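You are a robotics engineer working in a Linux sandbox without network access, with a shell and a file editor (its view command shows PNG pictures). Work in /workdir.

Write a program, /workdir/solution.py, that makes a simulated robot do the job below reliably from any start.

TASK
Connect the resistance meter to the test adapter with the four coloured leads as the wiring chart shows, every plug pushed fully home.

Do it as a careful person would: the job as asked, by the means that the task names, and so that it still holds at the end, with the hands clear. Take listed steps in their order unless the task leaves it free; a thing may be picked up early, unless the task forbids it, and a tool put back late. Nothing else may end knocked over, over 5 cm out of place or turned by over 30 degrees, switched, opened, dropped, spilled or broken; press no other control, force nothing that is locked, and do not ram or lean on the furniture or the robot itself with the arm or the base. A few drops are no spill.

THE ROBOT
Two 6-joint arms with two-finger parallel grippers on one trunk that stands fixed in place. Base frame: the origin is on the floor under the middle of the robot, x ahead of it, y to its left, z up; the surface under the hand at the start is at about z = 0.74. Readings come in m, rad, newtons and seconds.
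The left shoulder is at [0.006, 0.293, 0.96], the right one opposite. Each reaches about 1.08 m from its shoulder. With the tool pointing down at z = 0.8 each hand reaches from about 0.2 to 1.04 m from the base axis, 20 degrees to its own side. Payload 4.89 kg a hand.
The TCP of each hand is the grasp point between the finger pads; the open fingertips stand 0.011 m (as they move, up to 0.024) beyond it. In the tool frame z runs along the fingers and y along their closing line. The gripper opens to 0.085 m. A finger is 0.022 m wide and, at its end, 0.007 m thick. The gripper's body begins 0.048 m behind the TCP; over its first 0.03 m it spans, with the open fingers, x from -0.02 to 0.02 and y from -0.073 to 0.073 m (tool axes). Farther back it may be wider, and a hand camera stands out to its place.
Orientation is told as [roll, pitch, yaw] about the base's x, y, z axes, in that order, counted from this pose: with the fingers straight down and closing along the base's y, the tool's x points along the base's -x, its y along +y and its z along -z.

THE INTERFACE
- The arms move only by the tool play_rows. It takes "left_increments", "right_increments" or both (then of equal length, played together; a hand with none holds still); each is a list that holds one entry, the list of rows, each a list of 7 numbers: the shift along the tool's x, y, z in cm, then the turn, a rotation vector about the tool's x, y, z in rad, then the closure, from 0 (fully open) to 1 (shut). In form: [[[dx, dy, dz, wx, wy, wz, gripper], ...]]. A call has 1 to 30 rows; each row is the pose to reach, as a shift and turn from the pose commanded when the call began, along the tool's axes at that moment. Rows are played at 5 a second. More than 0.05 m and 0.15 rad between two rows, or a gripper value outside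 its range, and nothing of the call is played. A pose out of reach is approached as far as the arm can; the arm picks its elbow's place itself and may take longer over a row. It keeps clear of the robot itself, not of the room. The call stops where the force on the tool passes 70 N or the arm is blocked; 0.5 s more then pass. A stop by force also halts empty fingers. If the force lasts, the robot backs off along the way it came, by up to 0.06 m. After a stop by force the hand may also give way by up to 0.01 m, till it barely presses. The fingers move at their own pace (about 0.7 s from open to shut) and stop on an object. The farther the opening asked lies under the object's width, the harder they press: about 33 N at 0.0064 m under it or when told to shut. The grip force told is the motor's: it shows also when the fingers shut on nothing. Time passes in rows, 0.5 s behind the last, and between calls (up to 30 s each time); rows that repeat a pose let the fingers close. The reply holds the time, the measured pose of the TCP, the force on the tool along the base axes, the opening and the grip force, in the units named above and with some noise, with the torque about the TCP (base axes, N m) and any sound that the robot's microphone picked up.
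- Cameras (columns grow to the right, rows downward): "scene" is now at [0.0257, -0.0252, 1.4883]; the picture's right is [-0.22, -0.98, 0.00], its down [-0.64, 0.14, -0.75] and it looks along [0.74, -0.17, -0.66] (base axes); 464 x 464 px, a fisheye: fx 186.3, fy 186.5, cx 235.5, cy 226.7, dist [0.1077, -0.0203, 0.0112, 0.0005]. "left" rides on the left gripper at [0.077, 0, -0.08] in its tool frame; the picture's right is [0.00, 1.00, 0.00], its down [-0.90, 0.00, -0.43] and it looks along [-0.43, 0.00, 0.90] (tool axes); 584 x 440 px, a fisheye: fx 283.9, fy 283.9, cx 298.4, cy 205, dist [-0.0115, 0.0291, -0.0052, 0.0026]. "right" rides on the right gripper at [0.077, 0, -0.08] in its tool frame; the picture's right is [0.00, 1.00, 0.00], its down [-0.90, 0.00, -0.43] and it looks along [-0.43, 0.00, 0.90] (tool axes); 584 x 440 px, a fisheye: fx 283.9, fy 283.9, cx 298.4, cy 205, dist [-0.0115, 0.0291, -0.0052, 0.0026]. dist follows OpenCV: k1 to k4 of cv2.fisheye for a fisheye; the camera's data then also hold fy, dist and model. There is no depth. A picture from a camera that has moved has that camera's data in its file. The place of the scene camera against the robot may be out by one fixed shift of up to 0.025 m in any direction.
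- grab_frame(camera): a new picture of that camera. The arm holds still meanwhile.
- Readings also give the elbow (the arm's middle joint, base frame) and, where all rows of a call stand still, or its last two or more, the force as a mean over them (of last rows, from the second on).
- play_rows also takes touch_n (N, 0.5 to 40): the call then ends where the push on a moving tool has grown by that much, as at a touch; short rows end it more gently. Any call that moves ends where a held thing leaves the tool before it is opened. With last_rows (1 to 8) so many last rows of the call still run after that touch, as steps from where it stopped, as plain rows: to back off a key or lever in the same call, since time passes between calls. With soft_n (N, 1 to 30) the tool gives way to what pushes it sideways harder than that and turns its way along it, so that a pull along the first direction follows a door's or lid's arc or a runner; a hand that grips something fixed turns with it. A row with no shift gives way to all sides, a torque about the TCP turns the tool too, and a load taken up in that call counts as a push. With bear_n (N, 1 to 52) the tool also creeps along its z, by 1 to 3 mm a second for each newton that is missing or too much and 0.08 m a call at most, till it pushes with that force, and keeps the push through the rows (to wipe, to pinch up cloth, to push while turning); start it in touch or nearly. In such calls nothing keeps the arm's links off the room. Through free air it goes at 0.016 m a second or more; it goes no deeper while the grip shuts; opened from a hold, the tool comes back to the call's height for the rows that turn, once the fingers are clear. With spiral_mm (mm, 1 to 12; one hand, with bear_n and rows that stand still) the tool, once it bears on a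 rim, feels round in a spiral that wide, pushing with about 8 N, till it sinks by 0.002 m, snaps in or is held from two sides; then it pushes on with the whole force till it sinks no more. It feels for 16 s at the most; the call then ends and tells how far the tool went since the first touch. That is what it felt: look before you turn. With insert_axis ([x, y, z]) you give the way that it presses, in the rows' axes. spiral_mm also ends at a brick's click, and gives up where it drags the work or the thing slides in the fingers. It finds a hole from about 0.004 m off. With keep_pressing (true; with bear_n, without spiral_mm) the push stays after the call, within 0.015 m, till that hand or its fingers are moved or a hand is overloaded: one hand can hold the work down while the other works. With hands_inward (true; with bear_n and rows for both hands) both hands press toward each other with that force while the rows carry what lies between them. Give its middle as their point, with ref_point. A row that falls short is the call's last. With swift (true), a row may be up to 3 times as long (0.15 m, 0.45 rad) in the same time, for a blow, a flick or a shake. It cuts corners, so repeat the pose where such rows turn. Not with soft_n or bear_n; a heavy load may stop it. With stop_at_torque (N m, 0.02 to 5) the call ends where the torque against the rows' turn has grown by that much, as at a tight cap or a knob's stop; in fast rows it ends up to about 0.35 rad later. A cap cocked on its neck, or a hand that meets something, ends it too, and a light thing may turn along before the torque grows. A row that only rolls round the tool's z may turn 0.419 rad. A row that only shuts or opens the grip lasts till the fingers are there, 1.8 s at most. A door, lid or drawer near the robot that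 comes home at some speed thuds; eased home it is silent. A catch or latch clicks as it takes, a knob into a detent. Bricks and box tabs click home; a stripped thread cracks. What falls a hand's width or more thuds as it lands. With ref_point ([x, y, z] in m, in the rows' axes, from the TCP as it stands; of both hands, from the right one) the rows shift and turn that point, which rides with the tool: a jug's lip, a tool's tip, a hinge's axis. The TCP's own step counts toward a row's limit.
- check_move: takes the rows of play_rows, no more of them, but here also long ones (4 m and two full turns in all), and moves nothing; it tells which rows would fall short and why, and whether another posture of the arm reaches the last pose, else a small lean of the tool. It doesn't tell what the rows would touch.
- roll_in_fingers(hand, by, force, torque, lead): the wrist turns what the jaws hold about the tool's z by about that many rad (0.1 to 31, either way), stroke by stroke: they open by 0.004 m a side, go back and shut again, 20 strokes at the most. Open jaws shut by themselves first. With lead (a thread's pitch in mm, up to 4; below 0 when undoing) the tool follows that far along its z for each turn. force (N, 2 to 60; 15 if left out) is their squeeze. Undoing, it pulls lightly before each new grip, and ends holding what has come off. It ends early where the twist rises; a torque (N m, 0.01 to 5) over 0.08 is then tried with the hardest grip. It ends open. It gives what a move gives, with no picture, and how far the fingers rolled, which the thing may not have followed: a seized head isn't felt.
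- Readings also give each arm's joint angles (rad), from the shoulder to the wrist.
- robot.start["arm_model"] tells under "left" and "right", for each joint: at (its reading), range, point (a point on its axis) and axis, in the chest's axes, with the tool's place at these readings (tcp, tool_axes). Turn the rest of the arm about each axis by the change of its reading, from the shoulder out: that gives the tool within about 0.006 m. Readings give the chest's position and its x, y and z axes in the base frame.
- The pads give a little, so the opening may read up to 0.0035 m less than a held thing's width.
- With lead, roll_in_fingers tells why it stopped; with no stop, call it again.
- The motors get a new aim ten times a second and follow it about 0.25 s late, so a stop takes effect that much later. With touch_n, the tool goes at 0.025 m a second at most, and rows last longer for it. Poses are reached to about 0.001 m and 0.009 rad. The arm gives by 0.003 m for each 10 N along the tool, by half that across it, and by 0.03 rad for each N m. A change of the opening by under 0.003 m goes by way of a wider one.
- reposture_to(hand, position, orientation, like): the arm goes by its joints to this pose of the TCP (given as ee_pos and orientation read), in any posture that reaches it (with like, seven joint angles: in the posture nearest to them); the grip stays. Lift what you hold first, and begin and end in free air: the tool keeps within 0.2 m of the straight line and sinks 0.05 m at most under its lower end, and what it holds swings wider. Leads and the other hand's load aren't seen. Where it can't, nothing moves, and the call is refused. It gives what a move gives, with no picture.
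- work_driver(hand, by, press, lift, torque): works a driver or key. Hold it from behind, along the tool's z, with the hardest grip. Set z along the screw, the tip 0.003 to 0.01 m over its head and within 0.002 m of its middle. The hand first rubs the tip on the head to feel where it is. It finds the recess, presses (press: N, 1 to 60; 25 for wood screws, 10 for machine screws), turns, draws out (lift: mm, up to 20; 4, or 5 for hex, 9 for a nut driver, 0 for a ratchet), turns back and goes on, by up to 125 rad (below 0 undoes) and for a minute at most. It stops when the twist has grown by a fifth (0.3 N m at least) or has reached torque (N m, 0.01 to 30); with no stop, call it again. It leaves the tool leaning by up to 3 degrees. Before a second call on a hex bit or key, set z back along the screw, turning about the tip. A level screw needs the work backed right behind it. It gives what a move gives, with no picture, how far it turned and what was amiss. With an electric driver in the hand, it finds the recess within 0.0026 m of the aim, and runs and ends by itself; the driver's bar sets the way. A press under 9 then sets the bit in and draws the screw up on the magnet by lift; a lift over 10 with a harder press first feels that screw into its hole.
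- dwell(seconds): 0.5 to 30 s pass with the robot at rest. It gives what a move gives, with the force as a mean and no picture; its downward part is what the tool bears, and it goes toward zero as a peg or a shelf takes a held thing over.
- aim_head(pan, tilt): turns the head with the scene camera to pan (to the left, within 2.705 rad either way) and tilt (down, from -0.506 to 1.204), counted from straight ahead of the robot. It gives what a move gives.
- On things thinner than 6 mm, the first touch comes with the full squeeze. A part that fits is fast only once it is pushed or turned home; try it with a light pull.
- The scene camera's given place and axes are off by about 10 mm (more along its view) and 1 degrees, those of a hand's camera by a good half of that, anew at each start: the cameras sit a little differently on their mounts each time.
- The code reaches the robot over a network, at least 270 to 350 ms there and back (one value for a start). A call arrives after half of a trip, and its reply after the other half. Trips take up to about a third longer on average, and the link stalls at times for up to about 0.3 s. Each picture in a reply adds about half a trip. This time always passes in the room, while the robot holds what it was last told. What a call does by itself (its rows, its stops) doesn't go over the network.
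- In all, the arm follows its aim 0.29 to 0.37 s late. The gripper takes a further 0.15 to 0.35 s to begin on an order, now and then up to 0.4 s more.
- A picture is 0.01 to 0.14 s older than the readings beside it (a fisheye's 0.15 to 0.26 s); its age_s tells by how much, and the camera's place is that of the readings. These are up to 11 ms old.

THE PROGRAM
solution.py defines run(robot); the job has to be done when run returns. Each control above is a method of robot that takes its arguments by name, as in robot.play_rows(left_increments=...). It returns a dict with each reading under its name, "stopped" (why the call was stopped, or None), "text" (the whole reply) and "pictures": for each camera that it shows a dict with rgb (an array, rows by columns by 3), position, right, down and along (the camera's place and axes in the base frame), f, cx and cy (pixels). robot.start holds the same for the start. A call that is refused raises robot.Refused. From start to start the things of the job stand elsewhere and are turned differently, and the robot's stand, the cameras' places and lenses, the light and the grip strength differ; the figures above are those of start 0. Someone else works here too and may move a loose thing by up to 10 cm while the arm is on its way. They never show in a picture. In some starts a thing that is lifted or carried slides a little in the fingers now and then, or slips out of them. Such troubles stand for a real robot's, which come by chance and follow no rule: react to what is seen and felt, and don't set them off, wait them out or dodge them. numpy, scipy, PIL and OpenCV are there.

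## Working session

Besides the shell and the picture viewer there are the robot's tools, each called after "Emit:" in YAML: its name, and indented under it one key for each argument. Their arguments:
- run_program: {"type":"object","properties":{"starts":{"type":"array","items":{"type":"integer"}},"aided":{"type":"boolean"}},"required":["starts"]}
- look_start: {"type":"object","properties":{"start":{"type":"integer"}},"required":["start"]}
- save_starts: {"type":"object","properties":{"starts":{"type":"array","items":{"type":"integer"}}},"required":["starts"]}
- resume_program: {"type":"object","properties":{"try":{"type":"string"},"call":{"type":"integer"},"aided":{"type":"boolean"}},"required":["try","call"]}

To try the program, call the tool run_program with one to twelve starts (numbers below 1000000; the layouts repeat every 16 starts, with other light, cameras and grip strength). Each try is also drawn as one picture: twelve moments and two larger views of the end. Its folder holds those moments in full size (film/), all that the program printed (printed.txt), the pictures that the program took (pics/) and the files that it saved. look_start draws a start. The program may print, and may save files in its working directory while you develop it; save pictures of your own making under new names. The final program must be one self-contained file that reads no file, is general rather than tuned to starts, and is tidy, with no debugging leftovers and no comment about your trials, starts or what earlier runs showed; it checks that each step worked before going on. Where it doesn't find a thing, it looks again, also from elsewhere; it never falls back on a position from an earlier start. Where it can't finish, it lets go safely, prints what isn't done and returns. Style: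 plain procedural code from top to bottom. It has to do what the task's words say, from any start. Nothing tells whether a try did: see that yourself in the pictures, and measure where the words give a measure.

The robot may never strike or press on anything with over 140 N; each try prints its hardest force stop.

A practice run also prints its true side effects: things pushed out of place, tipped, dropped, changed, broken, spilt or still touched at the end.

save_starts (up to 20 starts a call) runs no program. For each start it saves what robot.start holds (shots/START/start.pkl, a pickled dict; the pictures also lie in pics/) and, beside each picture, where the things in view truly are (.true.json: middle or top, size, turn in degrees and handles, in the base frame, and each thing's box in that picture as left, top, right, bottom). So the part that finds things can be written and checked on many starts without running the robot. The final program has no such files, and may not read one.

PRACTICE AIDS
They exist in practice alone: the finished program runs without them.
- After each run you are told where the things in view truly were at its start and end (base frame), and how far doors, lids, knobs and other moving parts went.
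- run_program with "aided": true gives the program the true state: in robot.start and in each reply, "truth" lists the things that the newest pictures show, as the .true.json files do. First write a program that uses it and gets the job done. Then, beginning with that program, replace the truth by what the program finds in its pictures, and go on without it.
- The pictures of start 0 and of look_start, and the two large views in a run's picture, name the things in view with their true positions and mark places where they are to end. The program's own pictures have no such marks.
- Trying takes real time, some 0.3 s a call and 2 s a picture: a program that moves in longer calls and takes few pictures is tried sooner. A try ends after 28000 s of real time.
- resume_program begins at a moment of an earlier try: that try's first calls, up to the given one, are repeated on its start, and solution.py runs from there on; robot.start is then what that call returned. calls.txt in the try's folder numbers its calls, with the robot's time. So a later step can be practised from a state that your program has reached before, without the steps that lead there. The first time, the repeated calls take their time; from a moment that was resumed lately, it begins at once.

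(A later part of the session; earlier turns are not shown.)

Emit:
run_program:
  starts: [59,75,82,49,51,52,53,54,56,60,61,62]

```text
start 59: the program ran to its end; ended at 738 s after 280 calls; force stops 0; side effects: none; picture: runs/023_start59/film.png
truly, at the start (base frame, m): red lead middle [0.864, -0.645, 0.744]; red plug middle [0.766, -0.538, 0.747], turned -129.0 degrees; red plug middle [0.717, -0.581, 0.747], turned -121.0 degrees; yellow lead middle [0.996, 0.24, 0.743]; yellow plug middle [0.847, 0.212, 0.747], turned -68.0 degrees; yellow plug middle [0.869, 0.158, 0.747], turned -68.0 degrees; green lead middle [0.806, -0.664, 0.744]; green plug middle [0.651, -0.669, 0.747], turned -72.0 degrees; green plug middle [0.672, -0.724, 0.747], turned -83.0 degrees; black lead middle [0.851, 0.034, 0.743]; black plug middle [0.706, -0.01, 0.747], turned -62.0 degrees; black plug middle [0.733, -0.062, 0.747], turned -62.0 degrees
truly, at the end (base frame, m): red lead middle [0.799, -0.284, 0.83]; red plug middle [0.805, -0.417, 0.799], turned -90.0 degrees; red plug middle [0.805, -0.099, 0.809], turned 179.0 degrees; yellow lead middle [0.785, -0.218, 0.805]; yellow plug middle [0.805, -0.143, 0.809], turned -91.0 degrees; yellow plug middle [0.805, -0.329, 0.799], turned -90.0 degrees; green lead middle [0.818, -0.32, 0.828]; green plug middle [0.805, -0.187, 0.809], turned 180.0 degrees; green plug middle [0.805, -0.461, 0.799], turned -92.0 degrees; black lead middle [0.883, -0.308, 0.809]; black plug middle [0.805, -0.231, 0.809], turned -90.0 degrees; black plug middle [0.805, -0.373, 0.799], turned 2.0 degrees
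black plug is in FORCE LO
black plug is in B
yellow plug is in SENSE HI
yellow plug is in A
green plug is in D
green plug is in SENSE LO
red plug is in C
red plug is in FORCE HI
all eight plugs are home

start 75: the program ran to its end; ended at 754 s after 296 calls; force stops 0; side effects: none; picture: runs/023_start75/film.png
truly, at the start (base frame, m): red lead middle [0.864, -0.645, 0.744]; red plug middle [0.766, -0.538, 0.747], turned -129.0 degrees; red plug middle [0.717, -0.581, 0.747], turned -121.0 degrees; yellow lead middle [0.996, 0.24, 0.743]; yellow plug middle [0.847, 0.212, 0.747], turned -68.0 degrees; yellow plug middle [0.869, 0.158, 0.747], turned -68.0 degrees; green lead middle [0.806, -0.664, 0.744]; green plug middle [0.651, -0.669, 0.747], turned -72.0 degrees; green plug middle [0.672, -0.724, 0.747], turned -83.0 degrees; black lead middle [0.851, 0.034, 0.743]; black plug middle [0.706, -0.01, 0.747], turned -62.0 degrees; black plug middle [0.733, -0.062, 0.747], turned -62.0 degrees
truly, at the end (base frame, m): red lead middle [0.815, -0.3, 0.858]; red plug middle [0.805, -0.099, 0.809], turned 90.0 degrees; red plug middle [0.805, -0.417, 0.799], turned -91.0 degrees; yellow lead middle [0.786, -0.22, 0.805]; yellow plug middle [0.805, -0.143, 0.809], turned -90.0 degrees; yellow plug middle [0.805, -0.329, 0.799], turned -90.0 degrees; green lead middle [0.81, -0.364, 0.824]; green plug middle [0.805, -0.187, 0.809], turned 180.0 degrees; green plug middle [0.805, -0.461, 0.799], turned -90.0 degrees; black lead middle [0.883, -0.309, 0.809]; black plug middle [0.805, -0.231, 0.809], turned -90.0 degrees; black plug middle [0.805, -0.373, 0.799], turned 0.0 degrees
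black plug is in FORCE LO
black plug is in B
yellow plug is in SENSE HI
yellow plug is in A
green plug is in D
green plug is in SENSE LO
red plug is in C
red plug is in FORCE HI
all eight plugs are home

start 82: the program ran to its end; ended at 733 s after 284 calls; force stops 0; side effects: none; picture: runs/023_start82/film.png
truly, at the start (base frame, m): red lead middle [0.809, -0.524, 0.742]; red plug middle [0.66, -0.486, 0.747], turned -63.0 degrees; red plug middle [0.687, -0.537, 0.747], turned -63.0 degrees; yellow lead middle [0.807, 0.115, 0.743]; yellow plug middle [0.657, 0.135, 0.747], turned -86.0 degrees; yellow plug middle [0.661, 0.077, 0.747], turned -86.0 degrees; green lead middle [0.791, -0.667, 0.743]; green plug middle [0.642, -0.637, 0.747], turned -90.0 degrees; green plug middle [0.642, -0.695, 0.747], turned -90.0 degrees; black lead middle [0.848, -0.015, 0.743]; black plug middle [0.728, -0.046, 0.747], turned -91.0 degrees; black plug middle [0.728, -0.104, 0.747], turned -91.0 degrees
truly, at the end (base frame, m): red lead middle [0.803, -0.309, 0.848]; red plug middle [0.805, -0.099, 0.809], turned -92.0 degrees; red plug middle [0.805, -0.417, 0.801], turned -99.0 degrees; yellow lead middle [0.879, -0.235, 0.818]; yellow plug middle [0.805, -0.143, 0.809], turned -90.0 degrees; yellow plug middle [0.805, -0.329, 0.799], turned 0.0 degrees; green lead middle [0.837, -0.332, 0.819]; green plug middle [0.805, -0.187, 0.809], turned 179.0 degrees; green plug middle [0.805, -0.461, 0.799], turned -94.0 degrees; black lead middle [0.765, -0.251, 0.796]; black plug middle [0.805, -0.231, 0.809], turned -89.0 degrees; black plug middle [0.805, -0.373, 0.799], turned -48.0 degrees
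black plug is in FORCE LO
black plug is in B
yellow plug is in SENSE HI
yellow plug is in A
green plug is in D
green plug is in SENSE LO
the right hand stopped on its way: stopped in row 1 (right hand): the force on the tool changed by as much as was asked; the commanded pose now lies on the row's line, as far along as the tool got
red plug is in C
red plug is in FORCE HI
all eight plugs are home

start 49: the program ran to its end; ended at 571 s after 217 calls; force stops 0; side effects: none; picture: runs/023_start49/film.png
truly, at the start (base frame, m): red lead middle [0.809, -0.549, 0.743]; red plug middle [0.693, -0.453, 0.747], turned -113.0 degrees; red plug middle [0.663, -0.505, 0.747], turned -119.0 degrees; yellow lead middle [0.82, 0.243, 0.743]; yellow plug middle [0.669, 0.244, 0.747], turned -79.0 degrees; yellow plug middle [0.68, 0.187, 0.747], turned -79.0 degrees; green lead middle [0.873, -0.535, 0.744]; green plug middle [0.727, -0.573, 0.747], turned -68.0 degrees; green plug middle [0.75, -0.625, 0.747], turned -66.0 degrees; black lead middle [0.81, 0.068, 0.742]; black plug middle [0.681, 0.039, 0.747], turned -90.0 degrees; black plug middle [0.682, -0.019, 0.747], turned -90.0 degrees
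truly, at the end (base frame, m): red lead middle [0.802, -0.196, 0.844]; red plug middle [0.805, 0.001, 0.809], turned 89.0 degrees; red plug middle [0.805, -0.317, 0.799], turned -89.0 degrees; yellow lead middle [0.879, -0.135, 0.82]; yellow plug middle [0.805, -0.043, 0.809], turned -90.0 degrees; yellow plug middle [0.805, -0.229, 0.799], turned -1.0 degrees; green lead middle [0.804, -0.258, 0.825]; green plug middle [0.805, -0.087, 0.809], turned 180.0 degrees; green plug middle [0.805, -0.361, 0.799], turned -91.0 degrees; black lead middle [0.863, -0.184, 0.8]; black plug middle [0.805, -0.131, 0.809], turned -91.0 degrees; black plug middle [0.805, -0.273, 0.799], turned -1.0 degrees
black plug is in FORCE LO
black plug is in B
yellow plug is in SENSE HI
yellow plug is in A
green plug is in D
green plug is in SENSE LO
red plug is in C
red plug is in FORCE HI
all eight plugs are home

start 51: the program ran to its end; ended at 618 s after 247 calls; force stops 0; side effects: none; picture: runs/023_start51/film.png
truly, at the start (base frame, m): red lead middle [0.831, -0.583, 0.743]; red plug middle [0.724, -0.476, 0.747], turned -124.0 degrees; red plug middle [0.692, -0.525, 0.747], turned -124.0 degrees; yellow lead middle [0.841, 0.143, 0.743]; yellow plug middle [0.698, 0.192, 0.747], turned -98.0 degrees; yellow plug middle [0.69, 0.135, 0.747], turned -98.0 degrees; green lead middle [0.832, -0.791, 0.743]; green plug middle [0.711, -0.699, 0.747], turned -116.0 degrees; green plug middle [0.686, -0.751, 0.747], turned -116.0 degrees; black lead middle [0.967, 0.057, 0.743]; black plug middle [0.82, 0.022, 0.747], turned -66.0 degrees; black plug middle [0.844, -0.031, 0.747], turned -66.0 degrees
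truly, at the end (base frame, m): red lead middle [0.839, -0.254, 0.845]; red plug middle [0.805, -0.099, 0.809], turned 179.0 degrees; red plug middle [0.805, -0.417, 0.799], turned -90.0 degrees; yellow lead middle [0.795, -0.197, 0.816]; yellow plug middle [0.805, -0.143, 0.809], turned -90.0 degrees; yellow plug middle [0.805, -0.329, 0.799], turned 1.0 degrees; green lead middle [0.845, -0.314, 0.815]; green plug middle [0.805, -0.187, 0.809], turned -90.0 degrees; green plug middle [0.805, -0.461, 0.799], turned -89.0 degrees; black lead middle [0.762, -0.302, 0.798]; black plug middle [0.805, -0.231, 0.809], turned -89.0 degrees; black plug middle [0.805, -0.373, 0.799], turned -89.0 degrees
black plug is in FORCE LO
black plug is in B
yellow plug is in SENSE HI
yellow plug is in A
green plug is in D
green plug is in SENSE LO
red plug is in C
red plug is in FORCE HI
all eight plugs are home

start 52: the program ran to its end; ended at 628 s after 261 calls; force stops 0; side effects: none; picture: runs/023_start52/film.png
truly, at the start (base frame, m): red lead middle [0.986, -0.6, 0.743]; red plug middle [0.839, -0.565, 0.747], turned -92.0 degrees; red plug middle [0.837, -0.623, 0.747], turned -92.0 degrees; yellow lead middle [0.937, 0.105, 0.743]; yellow plug middle [0.793, 0.15, 0.747], turned -96.0 degrees; yellow plug middle [0.786, 0.092, 0.747], turned -96.0 degrees; green lead middle [0.802, -0.626, 0.742]; green plug middle [0.683, -0.555, 0.747], turned -61.0 degrees; green plug middle [0.711, -0.605, 0.747], turned -61.0 degrees; black lead middle [0.893, -0.015, 0.742]; black plug middle [0.76, 0.043, 0.747], turned -112.0 degrees; black plug middle [0.738, -0.011, 0.747], turned -112.0 degrees
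truly, at the end (base frame, m): red lead middle [0.881, -0.267, 0.841]; red plug middle [0.805, -0.099, 0.809], turned -89.0 degrees; red plug middle [0.805, -0.417, 0.799], turned -89.0 degrees; yellow lead middle [0.886, -0.225, 0.823]; yellow plug middle [0.805, -0.143, 0.809], turned -90.0 degrees; yellow plug middle [0.805, -0.329, 0.799], turned 0.0 degrees; green lead middle [0.829, -0.343, 0.849]; green plug middle [0.805, -0.187, 0.809], turned -90.0 degrees; green plug middle [0.805, -0.461, 0.799], turned -90.0 degrees; black lead middle [0.879, -0.3, 0.808]; black plug middle [0.805, -0.231, 0.809], turned -90.0 degrees; black plug middle [0.805, -0.373, 0.799], turned 0.0 degrees
black plug is in FORCE LO
black plug is in B
yellow plug is in SENSE HI
yellow plug is in A
green plug is in D
green plug is in SENSE LO
red plug is in C
red plug is in FORCE HI
all eight plugs are home

start 53: the program ran to its end; ended at 689 s after 284 calls; force stops 0; side effects: none; picture: runs/023_start53/film.png
truly, at the start (base frame, m): red lead middle [0.814, -0.499, 0.742]; red plug middle [0.667, -0.449, 0.747], turned -89.0 degrees; red plug middle [0.669, -0.507, 0.747], turned -89.0 degrees; yellow lead middle [0.954, 0.127, 0.743]; yellow plug middle [0.822, 0.201, 0.747], turned -108.0 degrees; yellow plug middle [0.804, 0.146, 0.747], turned -108.0 degrees; green lead middle [0.869, -0.662, 0.743]; green plug middle [0.719, -0.638, 0.747], turned -88.0 degrees; green plug middle [0.721, -0.695, 0.747], turned -88.0 degrees; black lead middle [0.917, 0.024, 0.743]; black plug middle [0.768, 0.052, 0.747], turned -87.0 degrees; black plug middle [0.771, -0.006, 0.747], turned -87.0 degrees
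truly, at the end (base frame, m): red lead middle [0.84, -0.21, 0.846]; red plug middle [0.805, -0.049, 0.809], turned -180.0 degrees; red plug middle [0.805, -0.367, 0.799], turned -90.0 degrees; yellow lead middle [0.793, -0.179, 0.804]; yellow plug middle [0.805, -0.093, 0.809], turned -89.0 degrees; yellow plug middle [0.805, -0.279, 0.799], turned -90.0 degrees; green lead middle [0.86, -0.267, 0.828]; green plug middle [0.805, -0.137, 0.809], turned -90.0 degrees; green plug middle [0.805, -0.411, 0.799], turned -90.0 degrees; black lead middle [0.881, -0.253, 0.807]; black plug middle [0.805, -0.181, 0.809], turned -90.0 degrees; black plug middle [0.805, -0.323, 0.799], turned 1.0 degrees
black plug is in FORCE LO
black plug is in B
yellow plug is in SENSE HI
yellow plug is in A
green plug is in D
green plug is in SENSE LO
red plug is in C
red plug is in FORCE HI
all eight plugs are home

start 54: the program ran to its end; ended at 1321 s after 508 calls; force stops 0; side effects: none; picture: runs/023_start54/film.png
truly, at the start (base frame, m): red lead middle [0.852, -0.646, 0.743]; red plug middle [0.741, -0.542, 0.747], turned -123.0 degrees; red plug middle [0.712, -0.592, 0.747], turned -123.0 degrees; yellow lead middle [0.977, 0.126, 0.743]; yellow plug middle [0.857, 0.218, 0.747], turned -116.0 degrees; yellow plug middle [0.831, 0.166, 0.747], turned -116.0 degrees; green lead middle [0.916, -0.757, 0.743]; green plug middle [0.812, -0.645, 0.747], turned -124.0 degrees; green plug middle [0.779, -0.694, 0.747], turned -126.0 degrees; black lead middle [0.975, -0.049, 0.743]; black plug middle [0.866, 0.056, 0.747], turned -123.0 degrees; black plug middle [0.834, 0.008, 0.747], turned -123.0 degrees
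truly, at the end (base frame, m): red lead middle [0.842, -0.255, 0.851]; red plug middle [0.805, -0.099, 0.809], turned 180.0 degrees; red plug middle [0.805, -0.417, 0.799], turned -93.0 degrees; yellow lead middle [0.886, -0.226, 0.822]; yellow plug middle [0.805, -0.143, 0.809], turned -89.0 degrees; yellow plug middle [0.805, -0.329, 0.799], turned -1.0 degrees; green lead middle [0.878, -0.343, 0.82]; green plug middle [0.805, -0.187, 0.809], turned -91.0 degrees; green plug middle [0.805, -0.461, 0.799], turned -91.0 degrees; black lead middle [0.858, -0.324, 0.808]; black plug middle [0.805, -0.231, 0.809], turned -91.0 degrees; black plug middle [0.805, -0.373, 0.799], turned -91.0 degrees
black plug is in FORCE LO
the black plug doesn't go home in B
the grip on the black plug reads 3.8 mm
the black plug doesn't go home in B
the grip on the black plug reads 0.0 mm
the fingers met something beside the black plug
the black plug doesn't go home in B
black plug is in B
yellow plug is in SENSE HI
yellow plug is in A
green plug is in D
green plug is in SENSE LO
red plug is in C
red plug is in FORCE HI
all eight plugs are home

start 56: the program ran to its end; ended at 655 s after 270 calls; force stops 0; side effects: none; picture: runs/023_start56/film.png
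truly, at the start (base frame, m): red lead middle [0.882, -0.605, 0.743]; red plug middle [0.749, -0.533, 0.747], turned -107.0 degrees; red plug middle [0.732, -0.589, 0.747], turned -107.0 degrees; yellow lead middle [0.842, 0.083, 0.743]; yellow plug middle [0.738, 0.193, 0.747], turned -126.0 degrees; yellow plug middle [0.704, 0.146, 0.747], turned -126.0 degrees; green lead middle [0.828, -0.744, 0.743]; green plug middle [0.687, -0.688, 0.747], turned -101.0 degrees; green plug middle [0.677, -0.745, 0.747], turned -101.0 degrees; black lead middle [0.823, -0.027, 0.744]; black plug middle [0.707, -0.075, 0.747], turned -83.0 degrees; black plug middle [0.714, -0.133, 0.747], turned -83.0 degrees
truly, at the end (base frame, m): red lead middle [0.837, -0.254, 0.838]; red plug middle [0.805, -0.099, 0.809], turned 180.0 degrees; red plug middle [0.805, -0.417, 0.799], turned -91.0 degrees; yellow lead middle [0.782, -0.217, 0.806]; yellow plug middle [0.805, -0.143, 0.809], turned -90.0 degrees; yellow plug middle [0.805, -0.329, 0.799], turned -1.0 degrees; green lead middle [0.846, -0.315, 0.816]; green plug middle [0.805, -0.187, 0.809], turned -91.0 degrees; green plug middle [0.805, -0.461, 0.799], turned -90.0 degrees; black lead middle [0.786, -0.258, 0.803]; black plug middle [0.805, -0.231, 0.809], turned -91.0 degrees; black plug middle [0.805, -0.373, 0.799], turned -91.0 degrees
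black plug is in FORCE LO
black plug is in B
yellow plug is in SENSE HI
yellow plug is in A
green plug is in D
green plug is in SENSE LO
red plug is in C
red plug is in FORCE HI
all eight plugs are home

start 60: the program ran to its end; ended at 712 s after 280 calls; force stops 0; side effects: none; picture: runs/023_start60/film.png
truly, at the start (base frame, m): red lead middle [0.841, -0.532, 0.743]; red plug middle [0.722, -0.453, 0.747], turned -65.0 degrees; red plug middle [0.747, -0.506, 0.747], turned -66.0 degrees; yellow lead middle [0.89, 0.112, 0.743]; yellow plug middle [0.757, 0.184, 0.747], turned -108.0 degrees; yellow plug middle [0.739, 0.13, 0.747], turned -105.0 degrees; green lead middle [0.916, -0.702, 0.743]; green plug middle [0.764, -0.699, 0.747], turned -80.0 degrees; green plug middle [0.774, -0.756, 0.747], turned -80.0 degrees; black lead middle [0.871, 0.056, 0.743]; black plug middle [0.732, -0.006, 0.747], turned -54.0 degrees; black plug middle [0.766, -0.053, 0.747], turned -58.0 degrees
truly, at the end (base frame, m): red lead middle [0.79, -0.287, 0.82]; red plug middle [0.805, -0.099, 0.809], turned -90.0 degrees; red plug middle [0.805, -0.417, 0.799], turned -89.0 degrees; yellow lead middle [0.789, -0.202, 0.813]; yellow plug middle [0.805, -0.143, 0.809], turned -90.0 degrees; yellow plug middle [0.805, -0.329, 0.799], turned -1.0 degrees; green lead middle [0.857, -0.321, 0.824]; green plug middle [0.805, -0.187, 0.809], turned 179.0 degrees; green plug middle [0.805, -0.461, 0.799], turned -90.0 degrees; black lead middle [0.877, -0.304, 0.809]; black plug middle [0.805, -0.231, 0.809], turned -90.0 degrees; black plug middle [0.805, -0.373, 0.799], turned -90.0 degrees
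black plug is in FORCE LO
black plug is in B
yellow plug is in SENSE HI
yellow plug is in A
green plug is in D
green plug is in SENSE LO
red plug is in C
red plug is in FORCE HI
all eight plugs are home

start 61: the program ran to its end; ended at 1243 s after 502 calls; force stops 1, the hardest at 70 N; side effects: none; picture: runs/023_start61/film.png
truly, at the start (base frame, m): red lead middle [0.874, -0.559, 0.743]; red plug middle [0.728, -0.517, 0.747], turned -95.0 degrees; red plug middle [0.723, -0.575, 0.747], turned -95.0 degrees; yellow lead middle [0.977, 0.223, 0.743]; yellow plug middle [0.833, 0.178, 0.747], turned -62.0 degrees; yellow plug middle [0.86, 0.127, 0.747], turned -62.0 degrees; green lead middle [0.816, -0.717, 0.743]; green plug middle [0.67, -0.676, 0.747], turned -95.0 degrees; green plug middle [0.665, -0.734, 0.747], turned -95.0 degrees; black lead middle [0.869, -0.027, 0.743]; black plug middle [0.773, -0.029, 0.747], turned -128.0 degrees; black plug middle [0.737, -0.074, 0.747], turned -128.0 degrees
truly, at the end (base frame, m): red lead middle [0.842, -0.256, 0.845]; red plug middle [0.805, -0.099, 0.809], turned -180.0 degrees; red plug middle [0.805, -0.417, 0.799], turned -91.0 degrees; yellow lead middle [0.793, -0.262, 0.809]; yellow plug middle [0.805, -0.143, 0.809], turned -89.0 degrees; yellow plug middle [0.805, -0.329, 0.799], turned 180.0 degrees; green lead middle [0.854, -0.32, 0.826]; green plug middle [0.805, -0.187, 0.809], turned 180.0 degrees; green plug middle [0.805, -0.461, 0.799], turned -91.0 degrees; black lead middle [0.795, -0.271, 0.804]; black plug middle [0.805, -0.231, 0.809], turned -90.0 degrees; black plug middle [0.805, -0.373, 0.799], turned -91.0 degrees
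black plug is in FORCE LO
black plug is in B
yellow plug is in SENSE HI
the yellow plug doesn't go home in A
the black lead is in the way and comes out of B for now
the grip on the yellow plug reads 6.7 mm
the right hand stopped on its way: stopped in row 8 (right hand): the force on the tool changed by as much as was asked; the commanded pose now lies on the row's line, as far along as the tool got
the right hand stopped on its way: stopped in row 6 (right hand): the held thing left the tool; the commanded pose is now the measured one
the right hand stopped on its way: stopped in row 5 (right hand): the held thing left the tool; the commanded pose is now the measured one
the yellow plug doesn't go home in A
yellow plug is in A
black plug is in B
green plug is in D
green plug is in SENSE LO
red plug is in C
red plug is in FORCE HI
all eight plugs are home

start 62: the program ran to its end; ended at 659 s after 285 calls; force stops 0; side effects: none; picture: runs/023_start62/film.png
truly, at the start (base frame, m): red lead middle [0.87, -0.597, 0.742]; red plug middle [0.745, -0.532, 0.747], turned -121.0 degrees; red plug middle [0.715, -0.582, 0.747], turned -121.0 degrees; yellow lead middle [0.905, 0.157, 0.743]; yellow plug middle [0.755, 0.182, 0.747], turned -88.0 degrees; yellow plug middle [0.757, 0.124, 0.747], turned -88.0 degrees; green lead middle [0.938, -0.689, 0.743]; green plug middle [0.792, -0.649, 0.747], turned -94.0 degrees; green plug middle [0.788, -0.707, 0.747], turned -94.0 degrees; black lead middle [0.798, -0.028, 0.742]; black plug middle [0.675, -0.094, 0.747], turned -67.0 degrees; black plug middle [0.698, -0.147, 0.747], turned -67.0 degrees
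truly, at the end (base frame, m): red lead middle [0.803, -0.284, 0.85]; red plug middle [0.805, -0.099, 0.809], turned -90.0 degrees; red plug middle [0.805, -0.417, 0.799], turned -90.0 degrees; yellow lead middle [0.878, -0.236, 0.823]; yellow plug middle [0.805, -0.143, 0.809], turned -89.0 degrees; yellow plug middle [0.805, -0.329, 0.799], turned 0.0 degrees; green lead middle [0.879, -0.338, 0.823]; green plug middle [0.805, -0.187, 0.809], turned -89.0 degrees; green plug middle [0.805, -0.461, 0.799], turned -90.0 degrees; black lead middle [0.864, -0.291, 0.8]; black plug middle [0.805, -0.231, 0.809], turned -90.0 degrees; black plug middle [0.805, -0.373, 0.799], turned 0.0 degrees
black plug is in FORCE LO
black plug is in B
yellow plug is in SENSE HI
yellow plug is in A
green plug is in D
green plug is in SENSE LO
red plug is in C
red plug is in FORCE HI
all eight plugs are home
```

```bash
cd /workdir; python3 tmp/brief.py runs/023_start82 runs/023_start54 runs/023_start61 | cut -c1-300
```

```text
## runs/023_start82
lead_order ({}) -> (black, yellow, green, red)
93s c41 advance black 3 | R fetch c53 R ok
160s c71 advance black 5 | R fetch c83 R sp ok
235s c102 advance yellow 1 | L sp ok
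283s c122 advance yellow 4 | R sp ok
343s c143 advance green 7 | R ok
385s c161 advance green 2 | R ok
432s c180 advance red 6 | R~ sp NOSNAP~ c200 R sp ok 4.3(v45) 5.0(v46) 4.2(v47) G6 POP unplug6 sweep1 ok
611s c239 advance red 0 | R~ ok
676s c258 inspect | inf(v53) 1.4(v56) 1.7(v57) 1.7(v59) G7
## runs/023_start54
lead_order ({('green', 'red'): np.int64(1)}) -> (black, yellow, green, red)
82s c37 advance black 3 | L fetch c50 L ok
157s c69 advance black 5 | R fetch c83 R sp NOSNAP sweep1 sp NOSNAP sweep-1 sp NOSNAP MAKEWAY c127 R fetch c141 !p on the black plug reads 3.8 mm! c152 R sp NOSNAP sweep1 sp NOSNAP sweep-1 sp NOSNAP MAKEWAY
543s c187 advance black 5 | !p on the black plug reads 0.0 mm! NOFETCH c197 ! something beside the black plug! NOFETCH c205 R fetch c217 R sp NOSNAP sweep1 sp ok 10.3(v45) 5.9(v46) inf(v47) G5 POP unplug5 sweep-1 sp ok 6.3(v48) 7.9(v49) 3.6(v50) G5 POP unplug5 MAKEWAY
795s c287 advance black 5 | nopose(v56) R sp ok
889s c323 advance yellow 1 | L fetch c337 L sp ok
971s c358 advance yellow 4 | R ok
1029s c379 advance green 7 | R fetch c392 R sp ok
1098s c410 advance green 2 | R ok
1154s c431 advance red 6 | R ok
1197s c449 advance red 0 | R fetch c461 R sp ok
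1266s c480 inspect | 1.4(v89) inf(v90) 1.7(v91) inf(v92) G3 5.2(v94)
## runs/023_start61
lead_order ({}) -> (black, yellow, green, red)
77s c37 advance black 3 | R fetch c49 R ok
154s c69 advance black 5 | R sp ok
207s c89 advance yellow 1 | L fetch c103 L ok 1.3(v29)
277s c121 advance yellow 4 | R fetch c135 R sp ok 4.1(v34) 2.8(v35) 3.2(v36) G4 POP unplug4 sweep1 sp ok 5.2(v37) 3.0(v38) 3.3(v39) G4 POP unplug4 sweep-1 sp NOSNAP G5 POP unplug5) -> None~ MAKEWAY
538s c216 advance yellow 4 | ! on the yellow plug reads 6.7 mm! c234 R~ !ne, as far along as the tool got!~ c257 R !ded pose is now the measured one! NOFETCH !ded pose is now the measured one!
682s c275 advance yellow 4 | R fetch c288 R sp NOSNAP sweep1 sp NOSNAP sweep-1 sp NOSNAP MAKEWAY c323 R sp NOSNAP sweep1 ok 3.3(v61) 3.0(v62) 3.2(v63) G4 POP unplug4 sweep-1 ok 1.3(v64)
948s c374 advance black 5 | R sp ok
990s c392 advance green 7 | R ok
1030s c410 advance green 2 | R sp ok
1083s c429 advance red 6 | R sp ok
1123s c447 advance red 0 | R fetch c459 R sp ok
1197s c478 inspect | 1.4(v83) 7.1(v84) 5.3(v85) G1 2.9(v87)
```

```bash
cd /workdir && sed -n '/===== advance red 6/,$p' runs/023_start82/log.txt | grep -v "  view" | sed 's/play //; s/ gap/ g/; s/(right hand): //; s/rpy//g' | cut -c10-200 | grep -v "{} .*g 0.0[23]" | head -70
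```

```text
40 c180] ===== advance red 6 seated {3: 'black', 5: 'black', 1: 'yellow', 4: 'yellow', 7: 'green', 2: 'green'}
42 c184] measure right <red [ 690.2 -535.7  746.9] a[-89. -46.   0.] m0.01> -> <red [ 690.1 -535.8  746.9] a[-89. -46.   0.] m0.01> 
42 c187]    r 5 {'touch_n': 5.0} ([ 700.8 -530.2  768.3], [-0.  35.  27.5]) err [ 1.9 -0.  -1.5] [-7.7  5.2 -9. ] F [0.6, -0.4, 0.0] g 0.0294  
42 c188]    r 2 {'touch_n': 5.0} ([ 699.2 -530.2  769.4], [-0.  35.  27.5]) err [ 1.4  0.1 -1.3] [-5.7  5.2 -9. ] F [-0.2, 0.3, 0.2] g 0.0294  
42 c189]    r 2 {} ([ 699.2 -530.2  769.4], [-0.  35.  27.5]) err [ 1.3  0.2 -1.3] [-5.7  5.2 -9. ] F [0.2, 0.0, -0.3] g 0.0142  
42 c189] pick (right, <red [ 690.1 -535.8  746.9] a[-89. -46.   0.] m0.01>, ([ 700.8 -530.2  768.3], [-0.  35.  27.5]), 0.0300) -> None 
42 c190]    r 26 {'touch_n': 12.0} ([ 783.8 -416.6  840.4], [ -0.  -54.7   0. ]) err [ 1.9  0.3 -2.1] [-12.9  11.7   3. ] F [0.8, 0.3, 0.9] g 0.0142  
42 c190] bring_over (right, 6) -> None 
42 c191]    r 11 {'touch_n': 6.0} ([ 783.8 -416.6  821.4], [ -0.  -54.7   0. ]) err [ 0.5 -0.8 -0.2] [-5.   4.7  0. ] F [0.7, -3.4, 4.2] g 0.0142  
42 c192]    r 19 {'touch_n': 20.0} ([ 783.8 -416.6  785.4], [ -0.  -54.7   0. ]) err [ 0.4 -0.5 31.2] [-1.6 -0.3 -1.2] F [-1.7, -2.0, 3.6] g 0.0142 row 9 touch 
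42 c193]    r 3 spiral ([ 784.2 -417.1  816.6], [  0.  -54.7   0.1]) err [-1.9 -1.7 -1. ] [-38.1 -64.2  27.7] F [-10.6, -3.4, 9.0] g 0.0142  ['the right tool went since the first touch: [-0.0
42 c193] push_home (right, 6) -> False 
42 c194]    r 1 {'touch_n': 12.0} ([ 782.3 -418.8  840.6], [  4.8 -58.3  -3. ]) err [  0.2  -0.2 -20.9] [ 1.5 12.1 -0.6] F [0.3, -0.9, 4.5] g 0.0142 row 1 touch 
42 c195]    r 2 {'touch_n': 12.0} ([ 782.5 -419.   869.7], [  4.6 -57.6  -2.9]) err [ 0.6  1.1 -1.8] [0.4 5.8 2.6] F [0.0, 0.2, -0.4] g 0.0142  
42 c195] free_spot  -> ([ 722.5 -586.6  768.1], [ 0.  35.3 50.1]) 
42 c196]    r 22 {'touch_n': 12.0} ([ 722.5 -586.6  782.1], [-0.  35.3 50.1]) err [-1.4  0.9 -2.2] [-7.8  5.  -5.9] F [0.1, 0.9, 0.0] g 0.0142  
42 c197]    r 4 {'touch_n': 2.5} ([ 722.5 -586.6  767.1], [-0.  35.3 50.1]) err [-0.7  1.4  1. ] [-6.8  5.  -5.9] F [-0.5, -0.2, 0.6] g 0.0142 row 4 touch 
42 c199] lay_down (right, ([ 722.5 -586.6  768.1], [ 0.  35.3 50.1])) -> None 
42 c200] recover (6) -> None 
42 c200] ===== advance red 6 seated {3: 'black', 5: 'black', 1: 'yellow', 4: 'yellow', 7: 'green', 2: 'green'}
44 c204] measure right <red [ 711.9 -592.6  746.9] a[-62. -78.   0.] m0.02> -> <red [ 711.9 -592.7  749.4] a[-62. -79.   2.] m0.01> 
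44 c207]    r 5 {'touch_n': 5.0} ([ 719.6 -582.9  768.1], [-0.  36.1 51.8]) err [ 1.2 -1.2 -0.4] [-1.1  1.4  2.8] F [0.8, -0.6, -0.4] g 0.0299  
44 c208]    r 2 {} ([ 719.6 -582.9  768.1], [-0.  36.1 51.8]) err [ 1.2 -1.2 -0.4] [-1.1  1.4  2.8] F [-0.3, 0.7, 0.4] g 0.0142  
44 c208] pick (right, <red [ 711.9 -592.7  749.4] a[-62. -79.   2.] m0.01>, ([ 719.6 -582.9  768.1], [-0.  36.1 51.8]), 0.0300) -> None 
44 c209]    r 29 {} ([ 786.5 -416.6  840.4], [  0.  -54.9   0. ]) err [-0.2 -1.3 -1.4] [ 2.  -4.5  0. ] F [-0.7, -0.5, -0.9] g 0.0142  
44 c209] bring_over (right, 6) -> None 
44 c210]    r 11 {'touch_n': 6.0} ([ 786.5 -416.6  821.4], [  0.  -54.9   0. ]) err [ 0.4 -1.5  9.5] [  2.  -10.5   0. ] F [0.2, 0.0, 1.0] g 0.0142 row 9 touch 
44 c211]    r 3 spiral ([ 786.9 -418.1  830.9], [ -0.1 -55.5   0. ]) err [ -4.    1.5 -14.8] [  7.3 -24.1  15.4] F [-1.3, 0.0, 3.2] g 0.0142 row 3 it sank and bears again, or is held from two
44 c214]    r 2 {} ([ 786.7 -416.6  822.2], [ -0. -45.   0.]) err [ 0.4 -0.2 -0.6] [ 2.9 -7.6 -2.1] F [0.3, 0.3, 0.3] g 0.0142  
44 c215]    r 19 {'touch_n': 20.0} ([ 786.7 -416.6  786.2], [ -0. -45.   0.]) err [ 0.2 -0.5 35.8] [ -2.  -17.6  -0. ] F [-0.9, 1.0, 4.9] g 0.0142 row 7 touch ['heard: snap']
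44 c215] push_home (right, 6) -> True 
45 c218] height_above_home ([ 805.  -416.6  785.5], red) -> 0.0043 
46 c220] height_above_home ([ 805.  -416.6  785.5], red) -> 0.0050 
47 c222] height_above_home ([ 805.  -416.6  785.5], red) -> 0.0042 
47 c225]    r 2 {} ([ 786.7 -416.6  824. ], [  0. -45.  -0.]) err [-1.   0.6  0.2] [ 3.6 15.4 -1.5] F [-1.3, -1.1, -0.6] g 0.0141  
47 c225] grip_standing (right, 6, 0.0042) -> None 
47 c226]    r 1 {} ([ 786.7 -416.6  852. ], [  0. -45.  -0.]) err [ 0.1  0.5 -0.5] [ 1.9 15.4 -2.2] F [0.3, -0.3, -1.1] g 0.0141  ['heard: pop']
47 c226] unplug (right, 6, 0.0042) -> None 
47 c227]    r 12 {} ([ 763.7 -411.6  850. ], [  0.  -44.1  -0. ]) err [ 0.5 -0.2 -0.7] [ 4.9 16.  -2.2] F [0.6, 0.0, -0.5] g 0.0141  
47 c228]    r 12 {'touch_n': 2.5} ([ 763.7 -411.6  830. ], [  0.  -44.1  -0. ]) err [ 0.7 -0.1  7.8] [ 4.9 16.  -2.2] F [0.2, 0.5, 0.5] g 0.0141 row 9 touch 
47 c229]    r 21 {'touch_n': 8.0} ([ 785.7 -416.6  838.3], [  0.  -44.1  -0. ]) err [-0.4  0.1 -0.4] [-1.2 -5.   2.9] F [0.0, -0.7, 0.3] g 0.0141  
47 c230]    r 1 {} ([ 785.7 -416.6  840.3], [  0.  -44.1  -0. ]) err [-0.5  0.3 -0.5] [-1.2 -5.   2.9] F [0.2, -0.8, 0.8] g 0.0141  
47 c230] sweep (right, 6, 1) -> None 
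47 c231]    r 8 {'touch_n': 6.0} ([ 785.7 -416.6  827. ], [  0.  -44.1  -0. ]) err [-0.3  0.   0.8] [ 1.4 -7.   1.4] F [0.9, -1.4, 1.6] g 0.0141  
47 c232]    r 19 {'touch_n': 20.0} ([ 785.7 -416.6  791. ], [  0.  -44.1  -0. ]) err [-0.7  0.2 29.4] [  2.8 -15.    2.9] F [1.4, -0.5, -1.5] g 0.0141 row 10 touch ['heard: snap']
47 c235]    r 2 {} ([ 786.7 -416.6  819.8], [ -0. -45.  -0.]) err [-0.3  0.3 -0. ] [-7.  14.4  0.1] F [-0.2, -1.1, 0.3] g 0.0141  
47 c236]    r 19 {'touch_n': 20.0} ([ 786.7 -416.6  783.8], [ -0. -45.  -0.]) err [-0.5 -0.1 35.8] [-3.6  7.4  1.4] F [-1.4, 0.1, 4.0] g 0.014 row 8 touch 
47 c236] push_home (right, 6) -> True 
48 c239] height_above_home ([ 805.  -416.6  785.5], red) -> 0.0009 
48 c239] ===== advance red 0 seated {3: 'black', 5: 'black', 1: 'yellow', 4: 'yellow', 7: 'green', 2: 'green', 6: 'red'}
50 c243] measure right <red [ 656.1 -462.5  746.9] a[-71. -70.   0.] m0.01> -> <red [ 656.5 -462.2  750.4] a[-71. -69. -17.] m0.01> 
50 c246]    r 5 {'touch_n': 5.0} ([ 665.3 -453.8  768.2], [ 0.  35.5 44.1]) err [ 0.2  0.3 -0.2] [-1.9  5.9 -4.3] F [-0.7, -0.5, -0.2] g 0.0301  
50 c247]    r 2 {} ([ 665.3 -453.8  768.2], [ 0.  35.5 44.1]) err [ 0.2  0.3 -0.2] [-1.9  5.9 -4.3] F [0.9, 0.6, 0.9] g 0.0143  
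50 c247] pick (right, <red [ 656.5 -462.2  750.4] a[-71. -69. -17.] m0.01>, ([ 665.3 -453.8  768.2], [ 0.  35.5 44.1]), 0.0300) -> None 
50 c248]    r 30 {'touch_n': 12.0} ([756.2 -98.7 920.7], [  0.  -44.7  -0. ]) err [ 0.4 -1.3 -0.8] [-2.1  8.5 -2.1] F [-0.4, 0.1, -0.7] g 0.0143  
50 c249]    r 4 {'touch_n': 12.0} ([789.5 -98.7 853.7], [  0.  -44.7  -0. ]) err [ 0.4 -0.3 -1.1] [-2.1  6.5 -2.1] F [0.3, -1.0, 0.0] g 0.0143  
50 c249] bring_over (right, 0) -> None 
50 c250]    r 11 {'touch_n': 6.0} ([789.5 -98.7 834.7], [  0.  -44.7  -0. ]) err [-0.2 -0.4  0.9] [-0.8 -0.5 -2.8] F [1.7, -2.5, 2.4] g 0.0143  
50 c251]    r 19 {'touch_n': 20.0} ([789.5 -98.7 798.7], [  0.  -44.7  -0. ]) err [-0.7 -0.6 28.6] [  0.  -11.5   0. ] F [0.1, -1.0, 2.9] g 0.0143 row 12 touch ['heard: snap']
50 c254]    r 2 {} ([786.5 -98.7 829.8], [  0. -45.   0.]) err [-0.3  0.4 -0.1] [ 2.  12.4 -0. ] F [0.3, -2.1, 0.7] g 0.0138  
50 c255]    r 19 {'touch_n': 20.0} ([786.5 -98.7 793.8], [  0. -45.   0.]) err [-0.5  0.1 35.7] [-0.1  5.4  5. ] F [-2.1, 0.1, 3.1] g 0.0138 row 7 touch 
50 c255] push_home (right, 0) -> True 
51 c258] height_above_home ([804.8 -98.7 795.5], red) -> 0.0002 
51 c258] ===== inspect seated {3: 'black', 5: 'black', 1: 'yellow', 4: 'yellow', 7: 'green', 2: 'green', 6: 'red', 0: 'red'}
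53 c262] height_above_home ([804.8 -98.7 795.5], red) -> 0.0007 
53 c262] height_above_home ([ 804.8 -142.7  795.5], yellow) -> 0.0009 
53 c262] height_above_home ([ 804.9 -186.7  795.5], green) -> 0.0008 
53 c262] height_above_home ([ 804.9 -230.7  795.5], black) -> None 
54 c264] height_above_home ([ 804.9 -230.7  795.5], black) -> 0.0009 
56 c268] height_above_home ([ 805.  -328.7  785.5], yellow) -> 0.0001 
```

```bash
cd /workdir && wc -l src/*.py && cat src/80_job.py
```

```text
  147 src/10_head.py
   48 src/20_colour.py
  102 src/30_sockets.py
   37 src/35_chart.py
  201 src/40_plugs.py
  256 src/50_motion.py
  187 src/60_survey.py
  423 src/70_handling.py
  179 src/80_job.py
 1580 total
# ---------------------------------------------------------------- the job

def recover(job, socket):
    """After a step that went wrong: lays down what a hand still holds and lifts the hands."""
    for hand in HANDS:
        try:
            if job.held[hand] is not None and holds_plug(job, hand):
                carry(job, hand, [shifted(job.aim[hand], UP * LIFT)])
                goal = free_spot(job, hand, job.held[hand], job.source, socket)
                if goal is not None:
                    lay_down(job, hand, goal)
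        except Trouble as trouble:
            print(trouble)
        if job.held[hand] is not None and holds_plug(job, hand):
            let_go(job, hand, job.aim[hand][0][2] - job.table)
        if job.held[hand] is not None:
            job.loose.insert(0, held_in_base(job, hand))
            job.held[hand] = None
        if job.gap[hand] == 0:
            set_gap(job, hand, OPEN_GAP)
        if job.aim[hand][0][2] < job.table + 0.1:
            move(job, hand, [shifted(job.aim[hand], UP * LIFT)], step=0.025)


def spot_beside(job, anchor, colour):
    """A place in front of a socket that a cable from there gets to without crossing the lead of this colour."""
    places = [plug.centre for plug in job.loose if plug.colour == colour]
    side = np.sign(anchor[1] - (anchors_of(job, colour) + places + [anchor])[0][1])
    beyond = max([0] + [side * (place[1] - anchor[1]) + 0.1 for place in places])
    return anchor - 0.1 * AHEAD + side * min(beyond, 0.2) * LEFTWARD


def make_way(job, socket):
    """If a connected lead lies across the empty socket, unplugs its nearer end and lays that on the bench."""
    job.view = look_down(job, "right", job.sockets[socket], 0.22)
    areas = {colour: cable_area(job.view, job.sockets[socket], colour)
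             for colour in COLOURS if job.view is not None and len(anchors_of(job, colour)) == 2}
    if max(areas.values(), default=0) < 20:
        return
    colour = max(areas, key=areas.get)
    near, far = job.wiring[colour][::1 if socket < 4 else -1]
    print(f"the {colour} lead is in the way and comes out of {SOCKET_NAMES[near]} for now")
    front = spot_beside(job, job.sockets[far], lead_of(job, socket))
    try:
        unplug(job, "right", near)
        job.source, job.tangled = make_plug(colour, front, lying_axes(np.pi)), True
        carry(job, "right", [upright_pose(job, "right", tip) for tip in (job.sockets[near] + UP * 0.12, front + UP * 0.3)])
    except Trouble as trouble:
        print(trouble)
    recover(job, near)


def advance(job, colour, socket):
    """Finds a loose plug and plugs it in, or else moves it to where it can be taken for that."""
    for job.view, plug in islice(find_plug(job, colour, socket), 2):
        forget(job, plug)
        grip = working_grip(job, plug, inserting_hands(job, colour, socket))
        if grip is not None and misses_at(job, plug) < 2:
            pick(job, grip[0], plug, grip[1], OPEN_GAP)
            bring_over(job, grip[0], socket)
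            seat(job, grip[0], socket)
            return
        if fetch(job, plug, socket):
            return
        job.loose.append(plug)
    if not anchors_of(job, colour):
        raise Missing(f"no loose {colour} plug was found that can be gripped")
    lay_out(job, colour)


def connect(job, colour):
    """Plugs in both ends of a lead, first at the box that it lies nearer to."""
    for _ in range(12):
        places = [plug.centre for plug in job.loose if plug.colour == colour] or job.sockets
        empty = [socket for socket in job.wiring[colour] if socket not in job.seated]
        if not empty or job.reading["t"] > PATIENCE:
            return
        socket = min(empty, key=lambda index: np.linalg.norm(job.sockets[index] - np.mean(places, axis=0)))
        try:
            advance(job, colour, socket)
        except Trouble as trouble:
            print(trouble)
            recover(job, socket)
            if isinstance(trouble, Missing):
                return
            if isinstance(trouble, Blocked) and socket not in job.seated:
                make_way(job, socket)
        if socket in job.seated:
            print(f"{colour} plug is in {SOCKET_NAMES[socket]}")
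            job.tried, job.missed = [], []


def lead_order(job, over):
    """Short links first, as long ones hang in the way; but a lead that lies over another goes before it."""
    order, left = [], sorted(COLOURS, key=lambda colour: np.linalg.norm(np.subtract(*job.sockets[list(job.wiring[colour])])))
    while left:
        uppers = [colour for colour in left if over[colour, left[0]] > over[left[0], colour]]
        order.append((uppers + left)[0])
        left.remove(order[-1])
    return order


def uncover_sockets(job, order):
    """Clears the sockets of loose leads that would still lie there when the sockets' turn comes."""
    for _ in range(4):
        view = look_down(job, "right", job.sockets.mean(axis=0) + 0.03 * AHEAD)
        covered = [socket for socket, colour in ([] if view is None else cables_on_sockets(view, job.sockets))
                   if order.index(colour) > order.index(lead_of(job, socket))]
        if not covered:
            return
        try:
            wipe(job, covered[0])
        except Trouble as trouble:
            print(trouble)
            recover(job, covered[0])


def inspect(job):
    """Notes plugs that have come out, and pushes those in once more that don't show home: a tugged cable lifts them."""
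    for four in (range(4), range(4, 8)):
        middle = job.sockets[four].mean(axis=0)
        view = look_down(job, "right", middle, 0.25)
        for socket in [] if view is None else ring_pixels(view, job.sockets, 0.002):
            job.seated.pop(socket, None)
        view = look(job, "right", middle + UP * PLUG_LENGTH, 0.2, [(0, -1.0, 0), (0, -0.85, 0)], of_bench=False)
        for socket in set(four) & set(job.seated):
            try:
                rise = least_rise(job, "right", socket, view, HOME_TOLERANCE)
                if rise is None or rise > HOME_TOLERANCE:
                    grip_standing(job, "right", socket)
                    press_down(job, "right")
                    release_standing(job, "right", socket)
            except Trouble as trouble:
                print(trouble)
                recover(job, socket)


def new_job(robot):
    job = SimpleNamespace(robot=robot, reading=robot.start, arms={hand: describe_arm(robot.start, hand) for hand in HANDS},
                          mount={hand: np.zeros(6) for hand in HANDS}, grey={}, gap=dict.fromkeys(HANDS, OPEN_GAP),
                          table=NOMINAL_TABLE, sockets=None, boxes=[], edge_x=None, chart_x=None, wiring=None,
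                          held=dict.fromkeys(HANDS), source=None, view=None, loose=[], seated={}, tried=[], missed=[],
                          snapped=False, tangled=False)
    job.aim = {hand: measured(job, hand) for hand in HANDS}
    return job


def connect_all(job, order):
    """Connects the leads in their order; one that had to make way for another goes back in right after that."""
    for _ in range(3):
        for colour in order:
            connected = [other for other in order if len(anchors_of(job, other)) == 2]
            for lead in [colour] + connected:
                connect(job, lead)
        inspect(job)
        if len(job.seated) == 8:
            return


def run(robot):
    job = new_job(robot)
    try:
        locate_sockets(job)
        job.wiring = read_wiring(job)
        calibrate_left(job)
        order = lead_order(job, survey(job))
        uncover_sockets(job, order)
        connect_all(job, order)
    except Trouble as trouble:
        print(trouble)
    for hand in HANDS:
        try:
            if job.held[hand] is not None:
                let_go(job, hand, job.aim[hand][0][2] - job.table)
            park(job, hand)
        except Trouble as trouble:
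            print(trouble)
    empty = [name for socket, name in enumerate(SOCKET_NAMES) if socket not in job.seated]
    print("not done: no plug is home in " + ", ".join(empty) if empty else "all eight plugs are home")
```

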